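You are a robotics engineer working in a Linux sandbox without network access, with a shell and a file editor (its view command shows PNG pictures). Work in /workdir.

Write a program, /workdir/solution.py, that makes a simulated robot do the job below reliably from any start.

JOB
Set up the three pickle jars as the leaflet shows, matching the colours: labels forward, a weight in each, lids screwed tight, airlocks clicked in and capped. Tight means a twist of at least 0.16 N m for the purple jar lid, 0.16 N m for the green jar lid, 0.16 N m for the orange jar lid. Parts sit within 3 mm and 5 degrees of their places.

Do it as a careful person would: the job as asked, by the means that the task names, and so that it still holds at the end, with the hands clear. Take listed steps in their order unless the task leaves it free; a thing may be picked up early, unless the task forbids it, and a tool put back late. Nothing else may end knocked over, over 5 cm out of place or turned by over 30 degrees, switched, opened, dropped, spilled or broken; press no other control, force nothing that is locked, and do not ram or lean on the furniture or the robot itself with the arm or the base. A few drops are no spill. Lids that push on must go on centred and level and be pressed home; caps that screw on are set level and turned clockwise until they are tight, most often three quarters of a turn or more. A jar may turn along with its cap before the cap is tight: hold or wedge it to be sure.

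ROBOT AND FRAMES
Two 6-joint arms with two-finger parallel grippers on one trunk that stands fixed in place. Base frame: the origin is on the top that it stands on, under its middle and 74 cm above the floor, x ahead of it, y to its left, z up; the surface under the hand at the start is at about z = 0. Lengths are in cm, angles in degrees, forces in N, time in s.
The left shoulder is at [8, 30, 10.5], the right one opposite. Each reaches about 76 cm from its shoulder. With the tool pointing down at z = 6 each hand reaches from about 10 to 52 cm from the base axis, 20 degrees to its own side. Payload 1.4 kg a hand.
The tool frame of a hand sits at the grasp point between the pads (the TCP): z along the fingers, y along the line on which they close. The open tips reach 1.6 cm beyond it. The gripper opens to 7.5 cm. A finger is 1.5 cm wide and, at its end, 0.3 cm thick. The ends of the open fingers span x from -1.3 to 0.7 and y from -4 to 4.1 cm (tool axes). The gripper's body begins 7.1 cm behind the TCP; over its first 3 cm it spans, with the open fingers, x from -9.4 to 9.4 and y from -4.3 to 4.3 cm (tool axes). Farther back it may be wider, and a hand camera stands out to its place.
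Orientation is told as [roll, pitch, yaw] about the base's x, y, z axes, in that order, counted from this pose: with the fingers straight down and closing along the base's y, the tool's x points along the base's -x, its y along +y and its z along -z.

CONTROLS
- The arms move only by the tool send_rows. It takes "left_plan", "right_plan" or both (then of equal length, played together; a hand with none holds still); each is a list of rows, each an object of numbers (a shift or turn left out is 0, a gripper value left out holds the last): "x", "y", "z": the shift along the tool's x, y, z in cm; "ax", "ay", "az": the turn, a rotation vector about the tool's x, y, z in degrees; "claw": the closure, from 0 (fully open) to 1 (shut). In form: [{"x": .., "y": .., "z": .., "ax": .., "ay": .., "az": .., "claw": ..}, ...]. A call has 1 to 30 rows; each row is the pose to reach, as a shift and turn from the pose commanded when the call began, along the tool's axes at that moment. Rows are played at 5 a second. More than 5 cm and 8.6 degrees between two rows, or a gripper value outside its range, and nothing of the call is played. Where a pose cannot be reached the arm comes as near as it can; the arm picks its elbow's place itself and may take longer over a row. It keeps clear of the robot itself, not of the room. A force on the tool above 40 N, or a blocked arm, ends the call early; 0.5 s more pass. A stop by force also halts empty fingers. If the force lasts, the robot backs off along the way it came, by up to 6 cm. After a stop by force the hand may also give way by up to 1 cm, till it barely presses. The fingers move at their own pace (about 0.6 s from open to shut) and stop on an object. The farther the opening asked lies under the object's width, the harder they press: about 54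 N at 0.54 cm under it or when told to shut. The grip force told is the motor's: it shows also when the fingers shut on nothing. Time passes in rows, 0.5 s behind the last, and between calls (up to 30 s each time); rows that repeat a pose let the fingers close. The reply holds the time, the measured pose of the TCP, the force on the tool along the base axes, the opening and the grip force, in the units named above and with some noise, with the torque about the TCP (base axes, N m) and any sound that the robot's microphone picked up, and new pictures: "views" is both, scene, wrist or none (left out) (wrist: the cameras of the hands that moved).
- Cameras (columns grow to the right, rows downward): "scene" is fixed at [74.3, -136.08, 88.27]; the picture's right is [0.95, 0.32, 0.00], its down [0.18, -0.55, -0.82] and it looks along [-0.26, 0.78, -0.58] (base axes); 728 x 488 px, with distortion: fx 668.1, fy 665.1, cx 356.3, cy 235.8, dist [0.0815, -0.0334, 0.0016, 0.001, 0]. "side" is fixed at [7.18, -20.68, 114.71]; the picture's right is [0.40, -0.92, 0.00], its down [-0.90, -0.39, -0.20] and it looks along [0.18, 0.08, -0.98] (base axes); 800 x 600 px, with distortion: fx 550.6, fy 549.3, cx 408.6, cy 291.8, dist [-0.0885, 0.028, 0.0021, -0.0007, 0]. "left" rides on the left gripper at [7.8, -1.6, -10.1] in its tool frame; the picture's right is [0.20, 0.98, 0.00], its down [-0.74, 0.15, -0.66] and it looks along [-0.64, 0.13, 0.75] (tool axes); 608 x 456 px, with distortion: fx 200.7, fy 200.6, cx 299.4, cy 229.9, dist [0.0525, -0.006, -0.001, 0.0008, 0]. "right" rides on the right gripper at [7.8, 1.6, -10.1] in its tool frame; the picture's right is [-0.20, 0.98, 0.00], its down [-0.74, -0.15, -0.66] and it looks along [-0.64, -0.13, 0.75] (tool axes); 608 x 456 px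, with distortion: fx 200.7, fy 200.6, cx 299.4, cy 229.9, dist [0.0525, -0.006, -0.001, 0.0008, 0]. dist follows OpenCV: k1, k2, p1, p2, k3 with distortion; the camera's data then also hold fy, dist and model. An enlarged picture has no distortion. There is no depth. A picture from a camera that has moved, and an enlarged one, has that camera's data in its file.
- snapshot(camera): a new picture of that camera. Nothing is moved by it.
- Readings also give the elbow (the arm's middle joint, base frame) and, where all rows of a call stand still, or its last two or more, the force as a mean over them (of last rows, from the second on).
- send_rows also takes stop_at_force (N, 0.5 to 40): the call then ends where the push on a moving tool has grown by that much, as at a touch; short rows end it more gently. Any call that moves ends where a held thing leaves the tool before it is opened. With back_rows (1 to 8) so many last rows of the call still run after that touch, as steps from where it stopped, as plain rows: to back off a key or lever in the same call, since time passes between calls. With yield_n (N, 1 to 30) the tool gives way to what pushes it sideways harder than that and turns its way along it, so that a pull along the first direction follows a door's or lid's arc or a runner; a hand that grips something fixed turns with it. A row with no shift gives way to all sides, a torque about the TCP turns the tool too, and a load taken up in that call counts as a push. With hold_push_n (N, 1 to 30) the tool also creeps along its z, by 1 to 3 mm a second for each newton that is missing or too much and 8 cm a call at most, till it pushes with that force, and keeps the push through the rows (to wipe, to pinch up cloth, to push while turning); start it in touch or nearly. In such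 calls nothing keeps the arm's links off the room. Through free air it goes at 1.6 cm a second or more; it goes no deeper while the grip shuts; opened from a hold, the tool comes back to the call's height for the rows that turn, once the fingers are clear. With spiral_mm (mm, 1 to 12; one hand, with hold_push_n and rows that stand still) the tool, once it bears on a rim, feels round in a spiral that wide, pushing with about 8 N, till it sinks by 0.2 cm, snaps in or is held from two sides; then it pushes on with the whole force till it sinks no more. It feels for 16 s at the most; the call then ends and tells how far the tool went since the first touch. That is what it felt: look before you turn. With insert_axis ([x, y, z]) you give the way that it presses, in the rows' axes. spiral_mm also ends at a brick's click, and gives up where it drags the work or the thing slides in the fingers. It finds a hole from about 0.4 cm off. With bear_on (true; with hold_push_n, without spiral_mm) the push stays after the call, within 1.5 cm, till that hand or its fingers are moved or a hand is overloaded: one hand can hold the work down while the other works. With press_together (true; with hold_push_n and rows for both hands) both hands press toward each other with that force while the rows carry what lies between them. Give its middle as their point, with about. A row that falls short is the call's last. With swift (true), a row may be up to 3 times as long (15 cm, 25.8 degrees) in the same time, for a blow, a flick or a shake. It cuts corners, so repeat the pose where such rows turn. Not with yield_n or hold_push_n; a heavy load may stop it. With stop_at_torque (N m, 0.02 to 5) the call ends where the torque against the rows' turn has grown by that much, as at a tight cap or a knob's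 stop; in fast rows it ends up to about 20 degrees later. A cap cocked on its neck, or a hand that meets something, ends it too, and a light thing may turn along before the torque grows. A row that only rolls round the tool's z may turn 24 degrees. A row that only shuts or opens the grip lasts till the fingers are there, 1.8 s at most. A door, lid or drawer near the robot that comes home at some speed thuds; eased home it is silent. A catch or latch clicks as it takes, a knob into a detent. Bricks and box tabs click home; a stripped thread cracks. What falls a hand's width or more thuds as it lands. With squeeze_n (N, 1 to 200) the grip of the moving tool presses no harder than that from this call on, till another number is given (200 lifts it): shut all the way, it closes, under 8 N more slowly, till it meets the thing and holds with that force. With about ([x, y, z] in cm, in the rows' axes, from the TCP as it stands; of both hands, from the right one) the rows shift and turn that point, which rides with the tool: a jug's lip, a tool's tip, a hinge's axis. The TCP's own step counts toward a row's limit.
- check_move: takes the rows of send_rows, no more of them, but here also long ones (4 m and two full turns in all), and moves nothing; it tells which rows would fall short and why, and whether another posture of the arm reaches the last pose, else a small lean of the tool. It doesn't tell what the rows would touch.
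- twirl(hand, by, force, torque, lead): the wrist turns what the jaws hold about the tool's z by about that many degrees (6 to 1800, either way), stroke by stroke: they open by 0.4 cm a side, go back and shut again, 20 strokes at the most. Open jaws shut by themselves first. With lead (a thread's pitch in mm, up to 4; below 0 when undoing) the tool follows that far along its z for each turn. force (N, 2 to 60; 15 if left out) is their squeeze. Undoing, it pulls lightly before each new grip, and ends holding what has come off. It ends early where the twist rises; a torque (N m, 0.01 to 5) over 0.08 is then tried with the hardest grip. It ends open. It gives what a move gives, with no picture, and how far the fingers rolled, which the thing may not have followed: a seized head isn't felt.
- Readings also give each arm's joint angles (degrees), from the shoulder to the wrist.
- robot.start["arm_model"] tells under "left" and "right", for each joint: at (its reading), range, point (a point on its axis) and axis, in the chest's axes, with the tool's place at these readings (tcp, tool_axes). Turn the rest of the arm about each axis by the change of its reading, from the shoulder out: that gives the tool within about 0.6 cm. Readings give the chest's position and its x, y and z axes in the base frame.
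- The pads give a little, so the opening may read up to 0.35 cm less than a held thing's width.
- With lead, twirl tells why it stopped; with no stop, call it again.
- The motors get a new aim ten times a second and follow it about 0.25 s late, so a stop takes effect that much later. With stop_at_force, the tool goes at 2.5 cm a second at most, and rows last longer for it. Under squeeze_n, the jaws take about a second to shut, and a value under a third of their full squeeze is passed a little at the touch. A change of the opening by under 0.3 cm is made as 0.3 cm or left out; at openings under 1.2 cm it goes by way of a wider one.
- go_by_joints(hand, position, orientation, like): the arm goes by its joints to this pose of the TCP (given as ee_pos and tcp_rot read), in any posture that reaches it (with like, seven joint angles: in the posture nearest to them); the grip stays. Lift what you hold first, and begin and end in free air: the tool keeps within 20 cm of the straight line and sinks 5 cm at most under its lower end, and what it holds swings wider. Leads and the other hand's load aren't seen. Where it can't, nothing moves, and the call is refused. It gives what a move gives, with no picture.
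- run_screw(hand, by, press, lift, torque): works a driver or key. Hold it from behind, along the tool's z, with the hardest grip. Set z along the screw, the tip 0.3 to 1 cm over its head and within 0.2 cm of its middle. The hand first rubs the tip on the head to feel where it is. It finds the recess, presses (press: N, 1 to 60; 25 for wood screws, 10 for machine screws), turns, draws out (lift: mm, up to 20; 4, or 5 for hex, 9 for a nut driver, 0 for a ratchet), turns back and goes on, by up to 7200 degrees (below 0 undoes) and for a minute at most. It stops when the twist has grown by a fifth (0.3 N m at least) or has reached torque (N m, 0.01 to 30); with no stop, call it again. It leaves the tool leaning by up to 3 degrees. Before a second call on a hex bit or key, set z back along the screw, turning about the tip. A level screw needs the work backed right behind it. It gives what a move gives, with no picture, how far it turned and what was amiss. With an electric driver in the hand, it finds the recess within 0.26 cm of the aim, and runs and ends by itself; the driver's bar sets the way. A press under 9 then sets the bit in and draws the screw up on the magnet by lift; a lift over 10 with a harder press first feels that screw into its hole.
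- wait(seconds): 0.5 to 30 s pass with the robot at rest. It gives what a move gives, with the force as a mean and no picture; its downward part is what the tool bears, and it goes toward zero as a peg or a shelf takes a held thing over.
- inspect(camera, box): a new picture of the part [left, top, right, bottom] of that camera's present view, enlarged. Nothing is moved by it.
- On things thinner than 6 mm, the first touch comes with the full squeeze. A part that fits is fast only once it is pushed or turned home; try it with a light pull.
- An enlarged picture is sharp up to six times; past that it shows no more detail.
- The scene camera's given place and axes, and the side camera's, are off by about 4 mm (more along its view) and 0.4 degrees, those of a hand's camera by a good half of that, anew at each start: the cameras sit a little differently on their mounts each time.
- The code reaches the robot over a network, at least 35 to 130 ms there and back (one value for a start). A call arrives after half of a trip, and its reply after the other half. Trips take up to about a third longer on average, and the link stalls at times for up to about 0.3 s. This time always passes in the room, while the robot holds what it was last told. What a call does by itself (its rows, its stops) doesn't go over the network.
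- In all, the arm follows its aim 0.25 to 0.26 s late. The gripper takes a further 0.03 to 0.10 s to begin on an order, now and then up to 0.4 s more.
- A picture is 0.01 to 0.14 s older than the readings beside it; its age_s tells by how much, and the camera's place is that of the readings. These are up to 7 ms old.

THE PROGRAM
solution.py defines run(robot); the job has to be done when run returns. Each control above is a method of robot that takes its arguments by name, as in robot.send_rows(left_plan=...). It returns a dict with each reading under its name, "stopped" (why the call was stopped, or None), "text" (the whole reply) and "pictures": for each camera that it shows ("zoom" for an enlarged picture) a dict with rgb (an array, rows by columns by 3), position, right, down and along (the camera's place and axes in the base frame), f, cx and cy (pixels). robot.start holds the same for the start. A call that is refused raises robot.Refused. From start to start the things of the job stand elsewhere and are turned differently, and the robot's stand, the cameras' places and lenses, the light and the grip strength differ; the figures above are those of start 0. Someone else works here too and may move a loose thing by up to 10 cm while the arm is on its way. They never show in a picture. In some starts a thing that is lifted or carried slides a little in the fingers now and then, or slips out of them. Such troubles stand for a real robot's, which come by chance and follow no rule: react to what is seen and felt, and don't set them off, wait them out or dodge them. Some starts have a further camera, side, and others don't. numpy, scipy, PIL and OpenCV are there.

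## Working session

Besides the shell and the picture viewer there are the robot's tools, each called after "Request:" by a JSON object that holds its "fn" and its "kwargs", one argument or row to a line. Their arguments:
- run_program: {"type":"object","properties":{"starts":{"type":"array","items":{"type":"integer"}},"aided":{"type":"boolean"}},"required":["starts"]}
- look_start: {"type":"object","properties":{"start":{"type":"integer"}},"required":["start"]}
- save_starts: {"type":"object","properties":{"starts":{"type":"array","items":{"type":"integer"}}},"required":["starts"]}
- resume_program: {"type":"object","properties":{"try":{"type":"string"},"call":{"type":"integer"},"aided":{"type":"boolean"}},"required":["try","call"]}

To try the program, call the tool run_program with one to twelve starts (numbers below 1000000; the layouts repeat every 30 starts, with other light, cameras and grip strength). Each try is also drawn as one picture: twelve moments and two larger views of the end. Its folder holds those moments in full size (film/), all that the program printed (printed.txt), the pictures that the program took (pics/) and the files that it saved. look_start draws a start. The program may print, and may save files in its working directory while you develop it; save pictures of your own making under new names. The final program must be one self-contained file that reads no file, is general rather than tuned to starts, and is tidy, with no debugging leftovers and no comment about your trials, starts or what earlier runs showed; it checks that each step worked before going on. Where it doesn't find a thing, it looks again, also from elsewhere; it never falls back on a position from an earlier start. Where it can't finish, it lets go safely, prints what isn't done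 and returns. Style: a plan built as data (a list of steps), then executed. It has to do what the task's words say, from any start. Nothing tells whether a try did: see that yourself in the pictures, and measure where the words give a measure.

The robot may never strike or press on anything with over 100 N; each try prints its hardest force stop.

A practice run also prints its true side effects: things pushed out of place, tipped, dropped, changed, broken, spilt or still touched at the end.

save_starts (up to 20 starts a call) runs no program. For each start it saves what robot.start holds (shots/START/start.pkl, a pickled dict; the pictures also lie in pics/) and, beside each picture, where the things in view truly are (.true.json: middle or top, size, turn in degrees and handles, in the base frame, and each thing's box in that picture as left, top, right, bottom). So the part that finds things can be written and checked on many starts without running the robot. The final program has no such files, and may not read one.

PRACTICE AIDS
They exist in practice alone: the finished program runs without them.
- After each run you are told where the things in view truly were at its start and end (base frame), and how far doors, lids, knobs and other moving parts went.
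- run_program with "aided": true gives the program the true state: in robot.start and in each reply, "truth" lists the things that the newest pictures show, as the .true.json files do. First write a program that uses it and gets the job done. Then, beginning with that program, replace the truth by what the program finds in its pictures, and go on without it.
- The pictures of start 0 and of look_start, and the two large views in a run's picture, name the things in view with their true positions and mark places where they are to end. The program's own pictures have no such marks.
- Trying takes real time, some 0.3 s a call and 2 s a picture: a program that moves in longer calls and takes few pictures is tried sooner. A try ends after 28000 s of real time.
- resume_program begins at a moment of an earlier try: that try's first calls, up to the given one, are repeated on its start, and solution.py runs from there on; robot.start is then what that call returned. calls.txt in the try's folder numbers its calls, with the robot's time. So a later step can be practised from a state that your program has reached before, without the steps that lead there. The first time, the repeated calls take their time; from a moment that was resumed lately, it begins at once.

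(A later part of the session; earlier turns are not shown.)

```bash
cd /workdir; cat src/a_geometry.py src/e_finding.py
```

```text
"""Set up three pickle jars in their rack: jars, weights, lids, airlocks, caps.

Lengths are in cm and angles in degrees. A pose is a 4 x 4 matrix in the base
frame; most functions also take stacks of poses.
"""
import collections
import contextlib
import functools
import itertools
import math
from dataclasses import dataclass, field

import cv2
import numpy as np
from scipy.spatial import ConvexHull
from scipy.spatial.transform import Rotation

X, Y, Z = np.eye(3)


class Trouble(Exception):
    """A step did not go as it should; the text says how."""


class NotFound(Trouble):
    """A whole search has not turned up all the parts."""


class Slipped(Trouble):
    """The fingers have lost their load."""


class Askew(Trouble):
    """The arm cannot make up for the way its load sits in the fingers."""


# ---------------------------------------------------------------- geometry

def norm(vector):
    return np.linalg.norm(vector, axis=-1)


def unit(vector):
    return vector / np.maximum(norm(vector), 1e-9)[..., None]


def ramp(value, zero, one):
    return np.clip((value - zero) / (one - zero), 0, 1)


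def grid(*axes):
    """All combinations of the axes' values, one to a row."""
    return np.stack(np.meshgrid(*axes, indexing='ij'), -1).reshape(-1, len(axes)).astype(float)


def frame(position=(0, 0, 0), turn=(0, 0, 0)):
    """The pose with this position and rotation vector."""
    position, turn = np.broadcast_arrays(np.asarray(position, float), np.asarray(turn, float))
    pose = np.zeros(turn.shape[:-1] + (4, 4))
    matrix = Rotation.from_rotvec(np.radians(turn).reshape(-1, 3)).as_matrix()
    pose[..., :3, :3] = matrix.reshape(turn.shape + (3,))
    pose[..., :3, 3] = position
    pose[..., 3, 3] = 1
    return pose


def spin(axis, angle):
    return frame(turn=np.multiply.outer(angle, axis))


def place(pose):
    return pose[..., :3, 3]


def turn_of(pose):
    turn = Rotation.from_matrix(pose[..., :3, :3].reshape(-1, 3, 3)).as_rotvec(degrees=True)
    return turn.reshape(pose.shape[:-2] + (3,))


def between(start, end):
    """Shift and turn from one pose to another, in the first one's axes."""
    step = np.linalg.inv(start) @ end
    return np.concatenate([place(step), turn_of(step)], -1)


def apply(pose, points):
    return points @ np.swapaxes(pose[..., :3, :3], -1, -2) + place(pose)[..., None, :]


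def to_local(pose, points):
    return (points - place(pose)) @ pose[:3, :3]


def moved(pose, shift):
    return frame(shift) @ pose


def turned(pose, turn, about):
    """The pose turned by a rotation vector of the base frame about a point."""
    return frame(about, turn) @ frame(-np.asarray(about)) @ pose


def swung(pose, angles):
    """The pose turned about the vertical through its origin."""
    return turned(pose, np.multiply.outer(angles, Z), place(pose))


def lean(pose):
    """The angle between the pose's z and the vertical."""
    return np.degrees(np.arccos(np.clip(pose[..., 2, 2], -1, 1)))


def righting(pose):
    """The smallest turn that makes the pose's z vertical."""
    return unit(np.cross(pose[..., :3, 2], Z)) * lean(pose)[..., None]


def bearing(vector):
    return np.degrees(np.arctan2(vector[..., 1], vector[..., 0]))


def wrapped(angle):
    return (angle + 180) % 360 - 180


def line(start, end, step=1.5, turn_step=5):
    """Poses along the straight way from start (left out) to end."""
    way = between(start, end)
    count = max(1, math.ceil(max(norm(way[:3]) / step, norm(way[3:]) / turn_step)))
    part = np.arange(1, count + 1)[:, None] / count
    return start @ frame(part * way[:3], part * way[3:])


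@dataclass
class Solid:
    """An obstacle: a box whose edges along z are rounded, at most to a cylinder."""
    pose: np.ndarray
    half: np.ndarray
    rounding: float = 0.0

    def at(self, pose):
        return Solid(pose @ self.pose, self.half, self.rounding)

    def distance(self, points):
        out = np.abs(to_local(self.pose, points)) - self.half
        side = norm(np.maximum(out[..., :2] + self.rounding, 0)) - self.rounding
        return np.hypot(np.maximum(side, 0), np.maximum(out[..., 2], 0))

    def points(self):
        """Points all over its walls."""
        around = np.linspace(0, 2 * np.pi, 16, endpoint=False) + np.pi / 16
        ways = np.c_[np.cos(around), np.sin(around)]
        rim = np.sign(ways) * (self.half[:2] - self.rounding) + self.rounding * ways
        levels = np.linspace(-self.half[2], self.half[2], 2 + int(self.half[2]))
        return apply(self.pose, np.vstack([np.c_[rim, np.full(16, z)] for z in levels]))


def block(half_x, half_y, low, high, rounding=0.0):
    return Solid(frame([0, 0, (low + high) / 2]), np.array([half_x, half_y, (high - low) / 2]), rounding)


def drum(radius, low, high):
    return block(radius, radius, low, high, radius)


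def clearance(balls, solids, enough=4.0):
    """The least gap between each set of balls (x, y, z, radius) and the solids."""
    flat = balls.reshape(-1, 4)
    gap = np.full(len(flat), float(enough))
    low, high = (flat[:, :3] - flat[:, 3:]).T.copy(), (flat[:, :3] + flat[:, 3:]).T.copy()
    for solid in solids:
        middle, size = place(solid.pose), np.abs(solid.pose[:3, :3]) @ solid.half + enough
        near = np.flatnonzero((low[0] < middle[0] + size[0]) & (high[0] > middle[0] - size[0])
                              & (low[1] < middle[1] + size[1]) & (high[1] > middle[1] - size[1])
                              & (low[2] < middle[2] + size[2]))
        if len(near):
            gap[near] = np.minimum(gap[near], solid.distance(flat[near, :3]) - flat[near, 3])
    return gap.reshape(balls.shape[:-1]).min(-1)


# ---------------------------------------------------------------- finding things in pictures

def stances(kind, tilts=None):
    """The poses in which a thing leans so (by default: as usual) with its middle over the origin."""
    shape, step = SHAPES[kind], 15.0 if kind in PARTS else 5.0
    return np.concatenate([spin(Z, np.arange(0, 360 if tilt % 180 else shape.period, step)) @ stance(kind, tilt)
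                           for tilt in tilts or shape.tilts[:1]])


@functools.cache
def probes(kind):
    """Points inside the part of a thing that has its colour, and points round that part."""
    shape = SHAPES[kind]
    pieces = [points for points, look in shape.pieces if look == shape.pieces[0][1]]
    inner = np.vstack([points - 0.35 * np.clip(points - points.mean(0), -1, 1) for points in pieces])
    whole = np.vstack(pieces)
    x, y, _ = np.abs(whole).max(0) + 1.0
    if kind == 'leaflet':
        inner = apply(BOARD @ frame([0, 0, 15.2], 90 * X), border(19.5, 13.7))
        outer = apply(BOARD @ frame([0, 0, 15.2], 90 * X), border(23, 17.2))
    elif kind in ('rack', 'stand'):
        outer = border(x, y) + 0.8 * Z
    else:
        outer = rings(*((x * (1.2 if kind == 'jar' else 1), z) for z in np.quantile(whole[:, 2], (0.2, 0.6))))[::3]
    return np.random.default_rng(0).permutation(inner)[:56], outer


def border(half_x, half_y):
    """Points round a level rectangle."""
    along = np.linspace(-1, 1, 10)
    return np.vstack([grid(along, (-1, 1), (0,)), grid((-1, 1), along, (0,))]) * [half_x, half_y, 0]


def likeness(view, thing):
    """A picture of how much the pixels look like the thing; nothing where they are screened."""
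    if thing.kind in ('weight', 'cap', 'leaflet'):
        image = 1.5 * np.log((view.image * np.float32([1, 1.05, 1.2])).min(-1) + 20)  # they are a warm white
    elif (thing.kind, thing.colour) == ('airlock', 'orange'):  # wood in the shade has its hue, but is duller
        image = tint(view.image, thing.colour) * np.ptp(view.image, axis=-1) / 110
    else:
        image = tint(view.image, thing.colour or 'wood', faint=thing.kind == 'airlock')
    for screen in view.screens:
        hull = view.hull(screen)
        if len(hull) > 2:
            cv2.fillConvexPoly(image, np.clip(view.pixel(hull), -9999, 9999).round().astype(np.int32), np.nan)
    return np.pad(image, 1, constant_values=np.nan)


def contrasts(view, image, kind, poses, step=1):
    """For each pose, by how much more a likeness picture holds inside the thing than round it."""
    def values(points):
        points = apply(poses, points[::step])
        pixels = np.where(view.depth(points)[..., None] > 1, view.pixel(points), -1)
        x, y = np.moveaxis(np.clip(pixels.round() + 1, 0, view.size + 1).astype(int), -1, 0)
        return np.sort(image[y, x], -1)

    def share(values, part):
        return np.take_along_axis(values, (part * np.isfinite(values).sum(-1, keepdims=True)).astype(int), -1)[..., 0]

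    inner, outer = map(values, probes(kind))
    inside = np.mean([share(inner, part) for part in (0.05, 0.15, 0.3, 0.5, 0.7)], 0)
    outside = np.mean([share(outer, part) for part in (0.3, 0.45, 0.6, 0.75, 0.85)], 0)
    in_sight = np.isfinite(inner).mean(-1) * np.isfinite(outer).mean(-1)
    return np.nan_to_num((inside - outside) * ramp(in_sight, 0.1, 1) ** 0.4)


def likely_poses(view, thing, poses, count, apart):
    """Those of the poses that suit the picture best and lie apart."""
    image = likeness(view, thing)
    poses = poses[view.shows(view.pixel(place(poses)), -view.size.max()) & (view.depth(place(poses)) > 1)]
    if len(poses) > 20000:
        poses = poses[np.argsort(-contrasts(view, image, thing.kind, poses, 7))[:10000]]
    scores = contrasts(view, image, thing.kind, poses)
    ends = apply(poses, np.array([[0, 0, 0], [0, 0, 2 * thing.shape.middle], [thing.shape.period / 40, 0, 0]]))
    chosen = []
    while len(chosen) < count and scores.max(initial=0) > 0.08:
        best = scores.argmax()
        chosen.append(poses[best])
        scores[norm(ends - ends[best]).max(1) < apart] = 0
    return chosen


def spread(poses, spots):
    return moved(poses, spots[:, None]).reshape(-1, 4, 4)


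def fit_resting(view, thing, pose, doubt):
    """Fit a thing that rests within about doubt of a pose."""
    middle = place(pose @ frame(thing.shape.middle * Z))
    tilt = 2.5 if thing.kind == 'airlock' or lean(pose) > 60 else 4 if lean(pose) > 5 else 1.5 if thing.pocket else 0.05
    turn = 0.01 if thing.kind in ROUND and abs(pose[2, 2]) > 0.9 else (6 if thing.kind in PARTS else 2.5) * doubt
    far = view.depth(middle) > 40
    leeway = freedom(pose, middle, np.eye(3), [doubt, doubt, 0.05 if far else 0.3], [tilt, tilt, turn])
    return fit(view, thing, pose, leeway, search_reaches(2 * doubt * view.focal[0] / view.depth(middle)))


def best_of(fits):
    return max(filter(None, fits), key=lambda found: found.quality * found.in_sight ** 0.3, default=None)


def locate(view, thing, poses, count, apart):
    """The best fit of a thing that begins at one of the likeliest of these poses, or None."""
    return best_of(fit_resting(view, thing, pose, apart / 2) for pose in likely_poses(view, thing, poses, count, apart))


def slide(hold, later):
    """How far a thing has slid and turned at the pads from one hold to another."""
    change = between(frame(Z), later @ np.linalg.inv(hold) @ frame(Z))
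    return norm(change[:3]), norm(change[3:])


def fit_held(view, thing, tool, hold, first_hold):
    """Fit a thing that may have slid and turned between the pads."""
    pads = tool @ frame(Z)

    def fit_from(pose, play, reaches):
        leeway = freedom(pose, place(pads), tool[:3, :3], [0.3 * play, 0.15, 0.3 * play], [0.4, 3.0 * play, 0.4])
        return fit(view, thing, pose, leeway, reaches)

    slides = grid(np.linspace(-1.2, 1.2, 9), (0,), np.linspace(-1.2, 1.2, 9), (0,), np.linspace(-30, 30, 13), (0,))
    poses = pads @ frame(slides[:, :3], slides[:, 3:]) @ frame(-Z) @ hold
    unmoved = fit_from(tool @ hold, 1, (20, 10, 6, 4))
    starts = [*moved(tool @ first_hold, np.outer((0, -0.7, -2), Z)), *likely_poses(view, thing, poses, 3, 0.4)]
    others = [fit_from(pose, 2, (48, 32, 20, 10, 6, 4)) for pose in starts]

    def merit(found):
        shift, turn = slide(first_hold, np.linalg.inv(tool) @ found.pose)
        return found.quality * ramp(found.in_sight, 0, unmoved.in_sight + 1e-9) + 0.03 * (found is unmoved) - 0.03 * shift - 0.005 * turn

    return max([unmoved, *others], key=merit)


def face_colours(view, pose, xs, y, zs):
    """The colours on a patch of a thing's front face, and how clearly (0 to 1) the view shows them."""
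    points = apply(pose, grid(xs, (y,), zs))
    pixels = view.pixel(points)
    seen = view.shows(pixels) & ~view.hides(points) & (view.depth(points) > 1)
    square_on = unit(points.mean(0) - place(view.pose)) @ pose[:3, 1]
    return view.sample(pixels[:, None])[seen], ramp(square_on, 0.2, 0.55) * ramp(seen.mean(), 0.3, 0.9)


def note_labels(view, jar, found):
    """Add what a fit shows to the evidence for each face of a jar: above 0 if it looks labelled, below if not."""
    if lean(found.pose) > 30:
        return
    evidence = []
    for pose, outlined in zip(found.pose @ FACES, ramp(np.array(found.by_piece[-4:]), 0.3, 0.6)):
        colours, clarity = face_colours(view, pose, np.linspace(-1.5, 1.5, 9), -2.8, np.linspace(3.5, 4.7, 5))
        evidence.append(clarity and clarity * (2 * outlined - (1 - outlined) * ramp(tint(colours, jar.colour).mean(), 0.2, 0.5)))
    jar.labels = np.clip(jar.labels + np.array(evidence), -1, 2)


def rack_labels(view, pose):
    """For the rack's front and back and each pocket along it, how much the label there has each colour."""
    labels = np.zeros((2, 3, 3))
    for side, pocket in itertools.product(range(2), range(3)):
        colours, clarity = face_colours(view, pose @ spin(Z, 180 * side), POCKETS[pocket] + np.linspace(-3.7, 3.7, 31), -4.5,
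                                        np.linspace(0.3, 2.1, 8))
        labels[side, pocket] = [clarity and clarity * tint(colours, colour, colour != 'orange').mean() for colour in COLOURS]
    return labels
```

```bash
cd /workdir/dev; cat lg.py; cat wrapper_full.py; grep -n "would meet\|out of reach" ../runs/041_start64/log.txt | cut -c1-420 | head -30
```

```text
import sys,re,glob
run,a,b=sys.argv[1],int(sys.argv[2]),int(sys.argv[3]); pat=sys.argv[4] if len(sys.argv)>4 else '.'; w=int(sys.argv[5]) if len(sys.argv)>5 else 170
for l in open(glob.glob(f'/workdir/runs/{run}*/log.txt')[0] if '_' not in run else f'/workdir/runs/{run}/log.txt'):
    m=re.match(r'\[(\d+)\]',l)
    if not m or not a<=int(m[1])<=b or 'BAD' in l and 'BAD' not in pat or not re.search(pat,l): continue
    l=re.sub(r"'name': |'size': [^]]*], |stops so far.*|'insert_axis': [^]]*],?|send_rows |, 'stop_at_force': 9.0| T \[[^]]*\]| t \d+\.\d|[{}',]",'',l.rstrip())
    l=re.sub(r"right_plan: ",'R',l).replace('left_plan: ','L'); l=re.sub(r'\[ +','[',l); l=re.sub(r' +\]',']',l); l=re.sub(' +',' ',l); l=re.sub(r'(?<=\d)\.(?=[ \]])','',l).replace('-0 ','0 ').replace('-0]','0]').replace('measure_held','held').replace('measure ','m ')
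    print(l[:w])
import sys, os; sys.path.insert(0,'/workdir/dev')
import full
def run(robot): full.run(robot, no_side=int(os.getcwd().split('start')[-1]) % 30 in (13, 22, 26, 15, 28))
279:[252] send_rows {'left_plan': 13, 'stop_at_force': 9.0} t 367.7 pos [8.6, 15.22, 7.71] F [0.7, 0.5, 1.1] T [0.02, 0.0, 0.01] w 7.49 0.0 left hand out of reach, approached as far as the arm can: row 12 (row 12: the arm would meet the robot's body; short by 0.8 cm and 0.0 degrees)
280:[253] send_rows {'left_plan': 3, 'stop_at_force': 9.0} t 368.5 pos [8.6, 15.22, 7.71] F [-0.5, 0.1, 0.6] T [0.01, 0.0, 0.01] w 7.49 0.2 left hand out of reach, approached as far as the arm can: row 1 (row 1: the arm would meet the robot's body; short by 0.5 cm and 0.0 degrees)
281:[254] send_rows {'left_plan': 3, 'stop_at_force': 9.0} t 369.3 pos [8.6, 15.22, 7.7] F [0.1, 0.2, 0.7] T [0.04, 0.0, 0.0] w 7.49 0.0 left hand out of reach, approached as far as the arm can: row 1 (row 1: the arm would meet the robot's body; short by 0.4 cm and 0.0 degrees)
296:[264] send_rows {'left_plan': 13, 'stop_at_force': 9.0} t 383.2 pos [9.0, 15.38, 7.74] F [0.1, -0.5, 1.1] T [0.0, -0.01, 0.02] w 7.49 0.0 left hand out of reach, approached as far as the arm can: row 11 (row 11: the arm would meet the robot's body; short by 0.5 cm and 0.0 degrees)
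297:[265] send_rows {'left_plan': 3, 'stop_at_force': 9.0} t 384.0 pos [9.0, 15.38, 7.73] F [0.7, -0.3, 1.4] T [0.01, -0.04, -0.03] w 7.49 0.1 left hand out of reach, approached as far as the arm can: row 1 (row 1: the arm would meet the robot's body; short by 0.5 cm and 0.0 degrees)
298:[266] send_rows {'left_plan': 3, 'stop_at_force': 9.0} t 384.9 pos [9.0, 15.39, 7.73] F [0.0, -0.3, 0.8] T [0.01, -0.03, -0.01] w 7.49 0.0 left hand out of reach, approached as far as the arm can: row 1 (row 1: the arm would meet the robot's body; short by 0.5 cm and 0.0 degrees)
313:[276] send_rows {'left_plan': 13, 'stop_at_force': 9.0} t 398.5 pos [8.54, 15.16, 7.76] F [0.4, 0.2, 2.3] T [-0.01, -0.01, -0.04] w 7.49 0.1 left hand out of reach, approached as far as the arm can: row 11 (row 11: the arm would meet the robot's body; short by 0.4 cm and 0.0 degrees)
314:[277] send_rows {'left_plan': 3, 'stop_at_force': 9.0} t 399.3 pos [8.54, 15.16, 7.76] F [0.1, 0.1, 1.0] T [0.02, 0.0, 0.01] w 7.49 0.1 left hand out of reach, approached as far as the arm can: row 1 (row 1: the arm would meet the robot's body; short by 0.5 cm and 0.0 degrees)
315:[278] send_rows {'left_plan': 3, 'stop_at_force': 9.0} t 400.1 pos [8.54, 15.16, 7.76] F [0.2, -0.8, 0.1] T [0.02, 0.04, -0.01] w 7.49 0.0 left hand out of reach, approached as far as the arm can: row 1 (row 1: the arm would meet the robot's body; short by 0.5 cm and 0.0 degrees)
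331:[289] send_rows {'left_plan': 13, 'stop_at_force': 9.0} t 414.7 pos [9.03, 15.41, 7.66] F [0.3, -1.2, 1.1] T [0.05, -0.02, -0.01] w 7.49 0.1 left hand out of reach, approached as far as the arm can: row 11 (row 11: the arm would meet the robot's body; short by 0.4 cm and 0.0 degrees)
332:[290] send_rows {'left_plan': 3, 'stop_at_force': 9.0} t 415.5 pos [9.02, 15.39, 7.66] F [1.3, -0.6, 0.1] T [0.0, 0.03, -0.01] w 7.49 0.1 left hand out of reach, approached as far as the arm can: row 1 (row 1: the arm would meet the robot's body; short by 0.5 cm and 0.0 degrees)
333:[291] send_rows {'left_plan': 3, 'stop_at_force': 9.0} t 416.3 pos [9.02, 15.39, 7.66] F [0.0, -0.2, 1.5] T [0.01, -0.03, 0.01] w 7.49 0.0 left hand out of reach, approached as far as the arm can: row 1 (row 1: the arm would meet the robot's body; short by 0.5 cm and 0.0 degrees)
348:[301] send_rows {'left_plan': 14, 'stop_at_force': 9.0} t 430.5 pos [8.54, 15.09, 7.41] F [-1.4, 0.4, 3.7] T [0.1, 0.05, 0.02] w 7.49 0.0 left hand out of reach, approached as far as the arm can: row 13 (row 13: the arm would meet the robot's body; short by 0.6 cm and 0.0 degrees)
349:[302] send_rows {'left_plan': 3, 'stop_at_force': 9.0} t 431.4 pos [8.54, 15.09, 7.41] F [-1.2, -1.4, 3.6] T [0.14, 0.1, 0.01] w 7.49 0.0 left hand out of reach, approached as far as the arm can: row 1 (row 1: the arm would meet the robot's body; short by 0.4 cm and 0.0 degrees)
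350:[303] send_rows {'left_plan': 3, 'stop_at_force': 9.0} t 432.2 pos [8.54, 15.09, 7.41] F [0.6, 0.0, 3.5] T [0.13, 0.06, 0.01] w 7.49 0.1 left hand out of reach, approached as far as the arm can: row 1 (row 1: the arm would meet the robot's body; short by 0.4 cm and 0.0 degrees)
366:[314] send_rows {'left_plan': 13, 'stop_at_force': 9.0} t 446.9 pos [9.13, 15.35, 7.66] F [-0.9, -0.1, 0.4] T [0.01, -0.02, 0.06] w 7.49 0.0 left hand out of reach, approached as far as the arm can: row 11 (row 11: the arm would meet the robot's body; short by 0.4 cm and 0.0 degrees)
367:[315] send_rows {'left_plan': 3, 'stop_at_force': 9.0} t 447.7 pos [9.13, 15.36, 7.66] F [-0.1, 0.1, 0.5] T [0.04, -0.04, -0.01] w 7.49 0.1 left hand out of reach, approached as far as the arm can: row 1 (row 1: the arm would meet the robot's body; short by 0.5 cm and 0.0 degrees)
368:[316] send_rows {'left_plan': 3, 'stop_at_force': 9.0} t 448.6 pos [9.13, 15.36, 7.66] F [0.7, -0.2, 0.1] T [-0.01, 0.01, 0.04] w 7.49 0.1 left hand out of reach, approached as far as the arm can: row 1 (row 1: the arm would meet the robot's body; short by 0.5 cm and 0.0 degrees)
383:[326] send_rows {'left_plan': 14, 'stop_at_force': 9.0} t 462.6 pos [8.61, 15.19, 7.72] F [-0.7, -0.4, 0.2] T [0.04, 0.01, 0.01] w 7.49 0.0 left hand out of reach, approached as far as the arm can: row 12 (row 12: the arm would meet the robot's body; short by 0.5 cm and 0.0 degrees)
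384:[327] send_rows {'left_plan': 3, 'stop_at_force': 9.0} t 463.4 pos [8.61, 15.2, 7.72] F [0.0, 0.6, 1.2] T [0.01, 0.01, 0.01] w 7.49 0.1 left hand out of reach, approached as far as the arm can: row 1 (row 1: the arm would meet the robot's body; short by 0.5 cm and 0.0 degrees)
385:[328] send_rows {'left_plan': 3, 'stop_at_force': 9.0} t 464.2 pos [8.61, 15.2, 7.71] F [-0.4, -0.3, 0.6] T [0.02, 0.03, 0.01] w 7.49 0.0 left hand out of reach, approached as far as the arm can: row 1 (row 1: the arm would meet the robot's body; short by 0.5 cm and 0.0 degrees)
400:[338] send_rows {'left_plan': 13, 'stop_at_force': 9.0} t 478.3 pos [8.95, 15.32, 7.73] F [0.6, 0.2, 0.9] T [0.02, 0.01, 0.02] w 7.49 0.2 left hand out of reach, approached as far as the arm can: row 11 (row 11: the arm would meet the robot's body; short by 0.4 cm and 0.0 degrees)
401:[339] send_rows {'left_plan': 3, 'stop_at_force': 9.0} t 479.1 pos [8.95, 15.32, 7.73] F [0.2, 0.5, 0.7] T [0.06, 0.0, 0.03] w 7.49 0.0 left hand out of reach, approached as far as the arm can: row 1 (row 1: the arm would meet the robot's body; short by 0.5 cm and 0.0 degrees)
402:[340] send_rows {'left_plan': 3, 'stop_at_force': 9.0} t 479.9 pos [8.95, 15.32, 7.72] F [-0.1, 0.4, 0.9] T [0.05, 0.03, -0.02] w 7.49 0.0 left hand out of reach, approached as far as the arm can: row 1 (row 1: the arm would meet the robot's body; short by 0.5 cm and 0.0 degrees)
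417:[350] send_rows {'left_plan': 13, 'stop_at_force': 9.0} t 493.6 pos [8.6, 15.28, 7.83] F [-0.8, 0.4, 0.1] T [0.02, 0.03, -0.01] w 7.49 0.1 left hand out of reach, approached as far as the arm can: row 11 (row 11: the arm would meet the robot's body; short by 0.4 cm and 0.0 degrees)
418:[351] send_rows {'left_plan': 3, 'stop_at_force': 9.0} t 494.4 pos [8.6, 15.29, 7.83] F [-0.4, 0.5, 0.8] T [0.06, 0.01, -0.02] w 7.49 0.0 left hand out of reach, approached as far as the arm can: row 1 (row 1: the arm would meet the robot's body; short by 0.5 cm and 0.0 degrees)
419:[352] send_rows {'left_plan': 3, 'stop_at_force': 9.0} t 495.2 pos [8.6, 15.29, 7.83] F [-0.9, -0.6, 0.3] T [-0.01, 0.0, 0.02] w 7.49 0.1 left hand out of reach, approached as far as the arm can: row 1 (row 1: the arm would meet the robot's body; short by 0.5 cm and 0.0 degrees)
434:[362] send_rows {'left_plan': 13, 'stop_at_force': 9.0} t 509.4 pos [9.06, 15.33, 7.69] F [0.9, -0.1, 1.2] T [0.0, 0.02, -0.05] w 7.49 0.1 left hand out of reach, approached as far as the arm can: row 11 (row 11: the arm would meet the robot's body; short by 0.3 cm and 0.0 degrees)
435:[363] send_rows {'left_plan': 3, 'stop_at_force': 9.0} t 510.2 pos [9.07, 15.32, 7.69] F [0.1, -0.4, 0.7] T [0.0, -0.01, -0.01] w 7.49 0.1 left hand out of reach, approached as far as the arm can: row 1 (row 1: the arm would meet the robot's body; short by 0.5 cm and 0.0 degrees)
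436:[364] send_rows {'left_plan': 3, 'stop_at_force': 9.0} t 511.0 pos [9.07, 15.32, 7.68] F [0.2, 0.6, 0.9] T [0.01, -0.01, 0.0] w 7.49 0.1 left hand out of reach, approached as far as the arm can: row 1 (row 1: the arm would meet the robot's body; short by 0.5 cm and 0.0 degrees)
```

```bash
cd /workdir/dev; python lg.py 041_start64 240 256 . 250; grep -l "would meet" ../runs/*/log.txt; grep -h "would meet" ../runs/*/log.txt | grep -o "the arm would meet [a-z' ]*" | sort | uniq -c; sed -n 245,256p ../runs/041_start64/calls.txt | cut -c1-600
```

```text
[240] L1 pos [31.02 -16.2 14.72] F [-1.3 4.1 -1.6] w 7.49 0.0
[241] sight_rack rack ok q 0.81 vis 0.82 moved [0 0 0.1 0 0 -0.1] at [36.9 -19.78 1.27] lean 0.0 left
[242] L21 pos [7.81 16.53 14.38] F [0.7 -1.3 1.4] w 7.49 0.0
[243] L1 pos [7.34 16.57 14.34] F [0.4 -1.0 0.1] w 7.49 0.1
[244] m orange jar ok q 0.67 vis 1.00 moved [0.1 -0.1 -0.6 0 0.1 -1.2] at [9.74 16.31 4.06] lean 0.2 err [0.34 0.01 -0.64] tilt 0 yaw 119.0 30 left labels [-0.6 0 -0.6 0]
[245] L27 pos [10.08 15.85 14.05] F [0.3 0.6 0.1] w 7.49 0.0
[246] m orange jar ok q 1.09 vis 1.00 moved [0.2 0.1 -0.5 0 0.1 -0.8] at [9.89 16.54 4.16] lean 0.2 err [0.49 0.24 -0.54] tilt 0 yaw 119.0 29 left labels [-0.6 1.2 -0.6 0]
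[246] == pick orange jar@[9.88 16.54 4.01] Move(left cost 9.5 via to [16 16 0] tilts [10.12 10])
[247] L2 pos [8.5 15.23 13.35] F [1.1 -0.3 2.0] w 7.49 0.0
[248] m orange jar ok q 1.12 vis 1.00 moved [0 0 -0.6 0.1 0 -0.3] at [9.86 16.51 4.15] lean 0.3 err [0.46 0.21 -0.55] tilt 0 yaw 119.0 119 left labels [2 -0.6 0 -0.6]
[249] L1 pos [8.46 15.1 12.95] F [1.0 0.6 0.7] w 7.49 0.0
[250] L1 pos [8.53 15.26 12.75] F [0.7 0.8 -0.7] w 7.49 0.0
[251] m orange jar ok q 1.08 vis 1.00 moved [0 0 -0.5 0.1 0 0] at [9.91 16.51 4.18] lean 0.4 err [0.51 0.21 -0.52] tilt 0 yaw 119.0 119 left labels [2 -0.6 0 -0.6]
[252] L13 pos [8.6 15.22 7.71] F [0.7 0.5 1.1] w 7.49 0.0 left hand out of reach approached as far as the arm can: row 12 (row 12: the arm would meet the robots body; short by 0.8 cm and 0.0 degrees)
[253] L3 pos [8.6 15.22 7.71] F [-0.5 0.1 0.6] w 7.49 0.2 left hand out of reach approached as far as the arm can: row 1 (row 1: the arm would meet the robots body; short by 0.5 cm and 0.0 degrees)
[254] L3 pos [8.6 15.22 7.7] F [0.1 0.2 0.7] w 7.49 0.0 left hand out of reach approached as far as the arm can: row 1 (row 1: the arm would meet the robots body; short by 0.4 cm and 0.0 degrees)
[254] !! pick the left hand is held back
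[254] !! put_in the left hand is held back
[254] == recover
[255] wait seconds: 0.5 pos [27.19 -37.11 21.23] F [-0.06 0.18 -0.08] w 4.54 0.1
[256] L4 pos [8.5 15.15 13.0] F [1.5 1.5 -1.5] w 7.49 0.1
../runs/027_start2/log.txt
../runs/031_start25/log.txt
../runs/031_start9/log.txt
../runs/035_start19/log.txt
../runs/041_start64/log.txt
     15 the arm would meet the other arm
     36 the arm would meet the robot's body
245 358.2 s send_rows
246 358.3 s inspect
247 361.1 s send_rows
248 361.2 s inspect
249 363.0 s send_rows
250 363.8 s send_rows
251 363.9 s inspect
252 367.7 s send_rows
253 368.5 s send_rows
254 369.3 s send_rows
255 370.4 s wait
256 371.9 s send_rows
```

```bash
cd /workdir/dev; cat full.py; ls ../runs/041_start64 | head -40; ls ../runs/041_start64/film
```

```text
"""Runs the built program with logging; the truth (aided) is used for the log only."""
from harness import *
import jars
from jars import *
def pack(view):
    v=View.__new__(View); v.__dict__.update(view.__dict__)
    v.image=cv2.imencode('.png',np.clip(view.image,0,255).round().astype(np.uint8))[1]; return v
def unpack(v):
    v.image=cv2.imdecode(v.image,1).astype(np.float32); return v
def instrument(P):
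    os.makedirs('fits',exist_ok=True); rec=[]; of=jars.fit
    def fit(view,thing,*a,**k):
        f=of(view,thing,*a,**k); rec.append((view,thing,f,a)); return f
    jars.fit=fit
    def note(tag,view,thing,f,start,ok,extra=''):
        t=P.true(thing) if thing.kind in NAMES_KINDS else None
        mid=place(f.pose)+f.pose[:3,2]*{'jar':4.7,'weight':1.225}.get(thing.kind,thing.shape.middle)
        P.say(f'  {tag}',thing,'ok' if ok else 'NO','q %.2f vis %.2f'%(f.quality,f.in_sight),np.array(f.by_piece) if tag=='identify' else '','moved',between(start,f.pose).round(1),'at',mid,'lean %.1f'%lean(f.pose),*(['err',mid-t['centre'],'tilt',t['tilt'],'yaw',t['yaw'],'%.0f'%bearing(f.pose[:3,2 if thing.kind=='airlock' else 0])] if t else []),extra)
        im=dbg.draw(view,thing,start,k=1,col=(255,0,0)); im=dbg.draw(view,thing,f.pose,im,k=1)
        fn=f'fits/{P.n:04d}_{tag}_{thing.kind}'; Image.fromarray(im).save(fn+'.jpg',quality=85)
        pickle.dump((pack(view),thing,start,f,t),open(fn+'.pkl','wb'))
    def wrap(cls,name,getthing):
        f0=getattr(cls,name)
        def g(s,*a,**k):
            rec.clear(); th=getthing(s,*a); start=None if th is None else (a[0].load if name=='measure_held' else th.pose).copy()
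            r=f0(s,*a,**k)
            if name=='identify':
                for kind in PARTS:
                    c=[x for x in rec if x[1].kind==kind]
                    if c:
                        b=best_of(x[2] for x in c); view,thing,_,aa=next(x for x in c if x[2] is b); thing=Thing(kind,thing.colour,b.pose)
                        note(name,view,thing,b,aa[0],r[0] is not None and r[0].kind==kind,'merit %.2f'%r[1])
            elif rec:
                b=best_of(x[2] for x in rec); note(name,rec[0][0],th,b,start,r is not None and r is not False,getattr(a[0],'name',getattr(a[0],'hand',''))+(f' labels {np.round(th.labels,1)}' if th.kind=='jar' else ''))
            return r
        setattr(cls,name,g)
    wrap(Job,'measure',lambda s,eye,th,*a:th); wrap(Job,'measure_held',lambda s,arm:arm.held); wrap(Job,'sight_rack',lambda s,arm:s.find('rack')[0]); wrap(Job,'identify',lambda s,*a:None)
    trace(P,Job,['survey','search','lay_out','pick','put_down','drag','clear_for','read_rack','check_stand','get_at','put_in','put_weight_in','check_weight','take_lid_off','turn_lid','screw_lid','click_airlock','put_stand_back','calibrate','recover','set_upright','set_aside','lose','clear_hands'])
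    osk=Job.sink
    def sink(s,arm,seat):
        r=osk(s,arm,seat); P.say('SINK',arm.held,r,place(arm.load)-place(seat)-SETTING[arm.held.kind][2]*Z); return r
    Job.sink=sink
    ooc=Job.off_centre
    def off_centre(s,arm,w):
        r=ooc(s,arm,w); t=P.true(w); j=P.true(s.fitted('jar',w.pocket))
        P.say('OFF',None if r[1] is None else r[1][:2],'true',(np.array(t['centre'])-j['centre'])[:2] if t and j else None); return r
    Job.off_centre=off_centre
    ono=Job.neck_offset
    def neck_offset(s,arm,jar,seat):
        rec.clear(); r=ono(s,arm,jar,seat); b=best_of(x[2] for x in rec); note('neck',rec[0][0],jar,b,jar.pose,r is not None,arm.hand)
        j=P.true(jar); l=P.true(arm.held)
        P.say('NECK',r,'true',(np.array(j['centre'])-l['centre']+place(arm.load)-place(seat))[:2] if j and l else None); return r
    Job.neck_offset=neck_offset
    oul=Job.under_lid
    def under_lid(s,colour):
        views=[]; ov=s.view
        def view(*a):
            v=ov(*a); views.append((pack(v),list(v.screens))); return v
        s.view=view
        try: r=oul(s,colour)
        finally: del s.view
        w=s.fitted('weight',colour); jar=s.fitted('jar',colour); t=P.true(w); j=P.true(jar); os.makedirs('low',exist_ok=True)
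        pickle.dump((views,w,jar,s.fitted('lid',colour),t,j),open(f'low/{P.n}_{colour}.pkl','wb'))
        P.say('UNDER',colour,'%.2f'%r,'views',len(views),'true',(np.array(t['centre'])-j['centre'])[:2] if t and j else None); return r
    Job.under_lid=under_lid
    oa=Job.attempt
    def attempt(s,action):
        def act():
            try: return action()
            except (Trouble,P.Refused) as e: P.troubles.append(f'{P.n}: {e}'); raise
        s.step=getattr(s,'step',-3)+1; checkpoint(P,s,f'{s.step:02d}_{P.n}') if s.step>=0 else None
        P.say('cpu %.0f'%time.process_time()); return oa(s,act)
    Job.attempt=attempt; P.troubles=[]
    os_=Job.search
    def search(s):
        os_(s)
        for th in s.things:
            c=[t for t in P.all if NAMES.get(t['name'])==(th.kind,th.colour)]
            if c and th.kind!='leaflet':
                t=min(c,key=lambda t:norm(np.array(t['centre'])-th.middle)); e=norm((th.middle-t['centre'])[:2])
                if e>1.6: P.say('BAD',th,th.middle,t); P.troubles.append(f'{P.n}: BAD {th} {e:.1f}')
    Job.search=search
NAMES_KINDS=(*PARTS,'stand')
def finish(P):
    print('calls',P.n,'t',P.last_t,'cpu %.0f'%time.process_time(),'MB',__import__('resource').getrusage(0).ru_maxrss//1024,*P.troubles[:14],sep=' | ')
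def run(robot,no_side=False):
    if no_side: robot.start['pictures'].pop('side',None)
    P=Proxy(robot); instrument(P); oi=Job.__init__
    def init(s,r): oi(s,r); P.B=s
    Job.__init__=init
    try: jars.run(P)
    except Capped: print('CAPPED')
    finally: finish(P)
def resume(robot,path,upto=None):
    P,B,_=restore(robot,path); instrument(P); k=B.step; B.step-=1
    try: B.execute(B.plan()[k:upto])
    finally: finish(P)
calls.txt
cp_00_77.pkl
cp_01_213.pkl
cp_02_213.pkl
film
film.png
fits
log.txt
pics
printed.txt
solution.py
00_0s.png
01_26s.png
02_65s.png
03_93s.png
04_132s.png
05_180s.png
06_243s.png
07_305s.png
08_369s.png
09_405s.png
10_469s.png
11_521s.png
```

View /workdir/runs/041_start64/film/08_369s.png

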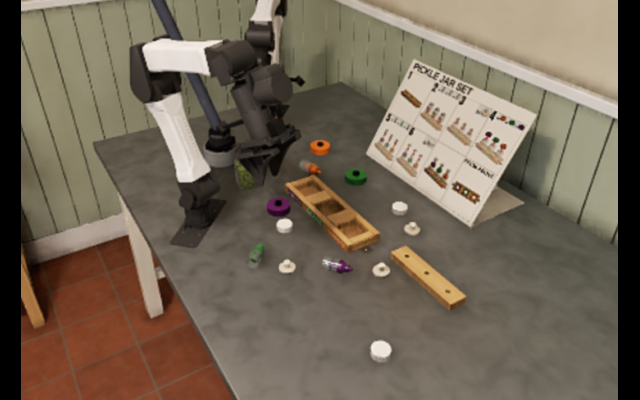

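```bash
cd /workdir/dev; sed -n 1,200p harness.py; grep -h "would meet the other" ../runs/*/log.txt | cut -c1-300 | head -20; grep -c "would meet" ../runs/*/log.txt | grep -v ":0"
```

```text
import sys, os, time, pickle, numpy as np, cv2
sys.path.insert(0,'/workdir/dev')
import jars as J, dbg
from PIL import Image
np.set_printoptions(precision=2,suppress=True,linewidth=220)
cv2.setNumThreads(1)
NAMES={'jar of cabbage':('jar','purple'),'jar of beans':('jar','green'),'jar of carrots':('jar','orange'),'pickle weight':('weight',None),'airlock cap':('cap',None),'leaflet':('leaflet',None),'airlock stand':('stand',None)}
for c in J.COLOURS: NAMES[c+' jar lid']=('lid',c); NAMES[c+' airlock']=('airlock',c)
def from_truth(t):
    k,c=NAMES[t['name']]; x,y,z=t['centre']
    if k=='airlock':
        T=J.frame([x,y,z],t['yaw']*J.Z)@J.spin(J.Y,t['tilt'])@J.spin(J.Z,180)@J.frame(-3.35*J.Z)
    else: T=J.frame([x,y,t['foot_top_z'][0]],t['yaw']*J.Z)
    return J.Thing(k,c,T)
CAP=2400
class Capped(Exception): pass
class Proxy:
    def __init__(s,robot,n=0):
        s.robot=robot; s.start=robot.start; s.Refused=robot.Refused; s.n=n; s.truth=robot.start.get('truth') or []; s.log=open('log.txt','a'); s.last=None; s.last_t=0; s.B=None; s.all=list(s.truth)
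    def say(s,*a):
        print(f'[{s.n}]',*a,file=s.log,flush=True)
    def __getattr__(s,name):
        f=getattr(s.robot,name)
        def call(**kw):
            if s.n>=CAP: raise Capped
            r=f(**kw); s.n+=1; s.last=r; s.last_t=r.get('t',s.last_t)
            if r.get('pictures') and r.get('truth'): s.watch(r['truth'])
            if r.get('pictures') and r.get('truth'): s.truth=r['truth']; s.all=s.truth+[t for t in s.all if not any(u['name']==t['name'] and (np.linalg.norm(np.subtract(u['centre'],t['centre']))<1 or t['name'] not in('pickle weight','airlock cap')) for u in s.truth)]
            extra=[l for l in r['text'].split('\n') if l and not l.startswith(('t:','left_','right_','chest','right joints allow','left joints allow','truth'))]
            if name not in('snapshot','inspect'):
                h='left' if 'left_plan' in kw or kw.get('hand')=='left' else 'right'
                o={k:(v if not k.endswith('plan') else len(v)) for k,v in kw.items()}
                s.say(name,o,'t',r.get('t'),'pos',r.get(h+'_ee_pos'),'F',r.get(h+'_mean force') or r.get(h+'_contact_force'),'T',r.get(h+'_ft_torque'),'w',r.get(h+'_grip_width'),r.get(h+'_finger_force'),*(['STOP',r['stopped']] if r['stopped'] else []),*extra)
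            return r
        return call
    def watch(s,truth):
        for t in truth:
            c=[u for u in s.all if u['name']==t['name']]
            if not c or 'centre' not in t: continue
            u=min(c,key=lambda u:np.linalg.norm(np.subtract(u['centre'],t['centre'])))
            d=np.linalg.norm(np.subtract(u['centre'],t['centre']))
            held=[a.held for a in getattr(s.B,'arms',{}).values() if a.held]
            if (d>0.05 or abs(u.get('tilt',0)-t.get('tilt',0))>1 or abs(J.wrapped(u['yaw']-t['yaw']))>2) and not any(NAMES.get(t['name'])==(h.kind,h.colour) and np.linalg.norm(h.middle[:2]-t['centre'][:2])<3 for h in held):
                s.say('   ~',t['name'],u['centre'],'->',t['centre'],'yaw',u['yaw'],t['yaw'],'tilt',t.get('tilt'))
    def true(s,thing):
        c=[t for t in s.truth if NAMES.get(t['name'])==(thing.kind,thing.colour)]
        if not c: return None
        return min(c,key=lambda t:np.linalg.norm(np.array(t['centre'])-thing.middle))
def hook(P,save_views=True):
    of=J.fit
    os.makedirs('fits',exist_ok=True); cnt=[0]
    def fit(view,thing,start,freedom,reaches=(20,10,5,3)):
        f=of(view,thing,start,freedom,reaches)
        t=P.true(thing); cnt[0]+=1
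        mid=J.place(f.pose)+f.pose[:3,2]*{'jar':4.7,'weight':1.225}.get(thing.kind,thing.shape.middle)
        P.say('  fit',thing,'q %.2f'%f.quality,'vis %.2f'%f.in_sight,'moved',J.between(start,f.pose),'at',mid,'lean %.1f'%J.lean(f.pose),*(['err',mid-t['centre'],'tilt',t['tilt'],'yaw',t['yaw'],'%.1f'%J.bearing(f.pose[:3,2 if thing.kind=='airlock' else 0])] if t else []))
        if save_views:
            im=dbg.draw(view,thing,start,k=1,col=(255,0,0)); im=dbg.draw(view,thing,f.pose,im,k=1)
            Image.fromarray(im).save(f'fits/{P.n:04d}_{cnt[0]:03d}_{thing.kind}.jpg',quality=90)
            v=J.View.__new__(J.View); v.__dict__.update(view.__dict__); v.image=np.clip(view.image,0,255).round().astype(np.uint8)
            pickle.dump((v,thing,start,freedom,reaches,t),open(f'fits/{P.n:04d}_{cnt[0]:03d}_{thing.kind}.pkl','wb'))
        return f
    J.fit=fit
def link(B,P):
    B.robot=P
    if P: P.B=B
    for a in [*B.arms.values(),*getattr(B,'cameras',[])]: a.robot=P
def checkpoint(P,B,name,extra=None):
    link(B,None); pickle.dump((P.n,B,extra),open(f'cp_{name}.pkl','wb')); link(B,P)
    P.say('CHECKPOINT',name)
def restore(robot,path):
    n,B,extra=pickle.load(open(path,'rb')); P=Proxy(robot,n); link(B,P)
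    return P,B,extra
def trace(P,cls,names):
    for name in names:
        def wrap(f,name):
            def g(s,*a,**k):
                def short(x):
                    if isinstance(x,J.Thing): return f'{x}@{x.middle}'
                    if isinstance(x,J.Arm): return x.hand
                    if isinstance(x,J.FixedCamera): return x.name
                    if isinstance(x,np.ndarray) and x.shape==(4,4): return str(J.place(x))
                    if isinstance(x,J.Move): return f'Move({x.arm.hand} cost {x.cost:.1f} {"final" if x.final else "via"} to {J.place(x.end)} tilts {180-J.lean(x.tools)})'
                    if isinstance(x,J.Drag): return f'Drag({x.arm.hand} cost {x.cost:.1f} gain {x.gain} tilt {180-J.lean(x.hook):.0f})'
                    if isinstance(x,np.ndarray): return f'arr{x.shape}' if x.size>3 else str(x)
                    if isinstance(x,list): return str([short(y) for y in x])
                    return str(x)
                P.say('==',name,*map(short,a))
                try: return f(s,*a,**k)
                except J.Trouble as e: P.say('!!',name,e); raise
            g.__name__=name
            return g
        setattr(cls,name,wrap(getattr(cls,name),name))
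[2335] send_rows {'right_plan': 8} t 2838.3 pos [23.32, -44.84, 22.9] F [-0.1, -1.4, 0.9] T [-0.02, -0.01, -0.05] w 4.47 0.0 right hand out of reach, approached as far as the arm can: row 4 (row 4: the arm would meet the other arm; short by 0.9 cm and 2.0 degrees)
[2336] send_rows {'right_plan': 9} t 2839.1 pos [23.32, -44.84, 22.9] F [0.3, -0.6, 1.2] T [0.0, -0.02, -0.03] w 4.47 0.1 right hand out of reach, approached as far as the arm can: row 1 (row 1: the arm would meet the other arm; short by 1.0 cm and 3.0 degrees)
[2337] send_rows {'right_plan': 9} t 2839.9 pos [23.32, -44.84, 22.9] F [0.1, -0.5, 1.4] T [-0.01, 0.01, -0.01] w 4.47 0.1 right hand out of reach, approached as far as the arm can: row 1 (row 1: the arm would meet the other arm; short by 1.1 cm and 3.0 degrees)
[2543] send_rows {'right_plan': 9} t 3125.1 pos [23.52, -44.35, 22.68] F [0.4, 0.4, 0.3] T [0.03, -0.01, -0.05] w 4.47 0.0 right hand out of reach, approached as far as the arm can: row 4 (row 4: the arm would meet the other arm; short by 0.7 cm and 2.0 degrees)
[2544] send_rows {'right_plan': 9} t 3125.8 pos [23.51, -44.36, 22.67] F [-0.2, 1.0, 0.1] T [0.03, 0.01, 0.01] w 4.47 0.0 right hand out of reach, approached as far as the arm can: row 1 (row 1: the arm would meet the other arm; short by 1.1 cm and 3.0 degrees)
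[2545] send_rows {'right_plan': 9} t 3126.6 pos [23.51, -44.36, 22.67] F [-0.7, -0.5, -1.1] T [0.03, 0.01, 0.0] w 4.47 0.1 right hand out of reach, approached as far as the arm can: row 1 (row 1: the arm would meet the other arm; short by 1.0 cm and 3.0 degrees)
[2750] send_rows {'right_plan': 8} t 3446.1 pos [23.27, -44.62, 22.59] F [-0.5, 0.5, -0.1] T [-0.01, -0.02, 0.04] w 4.47 0.0 right hand out of reach, approached as far as the arm can: row 4 (row 4: the arm would meet the other arm; short by 1.2 cm and 3.0 degrees)
[2751] send_rows {'right_plan': 9} t 3446.9 pos [23.27, -44.62, 22.59] F [0.4, 0.5, -1.2] T [-0.01, 0.01, 0.02] w 4.47 0.0 right hand out of reach, approached as far as the arm can: row 1 (row 1: the arm would meet the other arm; short by 1.0 cm and 3.0 degrees)
[2752] send_rows {'right_plan': 9} t 3447.7 pos [23.27, -44.62, 22.59] F [-0.6, 0.8, 0.1] T [0.03, 0.03, -0.02] w 4.47 0.0 right hand out of reach, approached as far as the arm can: row 1 (row 1: the arm would meet the other arm; short by 1.0 cm and 3.0 degrees)
[2967] send_rows {'right_plan': 8} t 3787.1 pos [23.29, -44.76, 22.74] F [-0.9, 0.3, -0.2] T [0.0, -0.05, 0.05] w 4.47 0.0 right hand out of reach, approached as far as the arm can: row 4 (row 4: the arm would meet the other arm; short by 1.0 cm and 2.0 degrees)
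[2968] send_rows {'right_plan': 9} t 3787.9 pos [23.3, -44.74, 22.74] F [1.0, -1.3, 0.4] T [-0.01, 0.03, 0.0] w 4.47 0.0 right hand out of reach, approached as far as the arm can: row 1 (row 1: the arm would meet the other arm; short by 1.1 cm and 2.0 degrees)
[2969] send_rows {'right_plan': 9} t 3788.7 pos [23.3, -44.74, 22.74] F [-0.3, -0.7, -0.1] T [0.02, 0.01, 0.04] w 4.47 0.0 right hand out of reach, approached as far as the arm can: row 1 (row 1: the arm would meet the other arm; short by 1.0 cm and 2.0 degrees)
[639] send_rows {'left_plan': 1, 'stop_at_force': 9.0} t 978.6 pos [17.77, -25.14, 6.24] F [0.1, 2.9, -0.2] T [0.01, -0.01, -0.03] w 7.28 0.0 left hand out of reach, approached as far as the arm can: row 1 (row 1: the arm would meet the other arm; short by 0.4 cm and 0.0 degrees)
[640] send_rows {'left_plan': 1, 'stop_at_force': 9.0} t 979.5 pos [17.77, -25.14, 6.24] F [0.6, 2.7, 0.7] T [-0.02, -0.05, -0.03] w 7.28 0.0 left hand out of reach, approached as far as the arm can: row 1 (row 1: the arm would meet the other arm; short by 0.3 cm and 0.0 degrees)
[641] send_rows {'left_plan': 1, 'stop_at_force': 9.0} t 980.4 pos [17.77, -25.14, 6.24] F [-0.5, 2.6, -0.7] T [-0.03, -0.01, -0.05] w 7.28 0.1 left hand out of reach, approached as far as the arm can: row 1 (row 1: the arm would meet the other arm; short by 0.4 cm and 0.0 degrees)
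../runs/027_start2/log.txt:12
../runs/031_start25/log.txt:3
../runs/031_start9/log.txt:4
../runs/035_start19/log.txt:2
../runs/041_start64/log.txt:30
```

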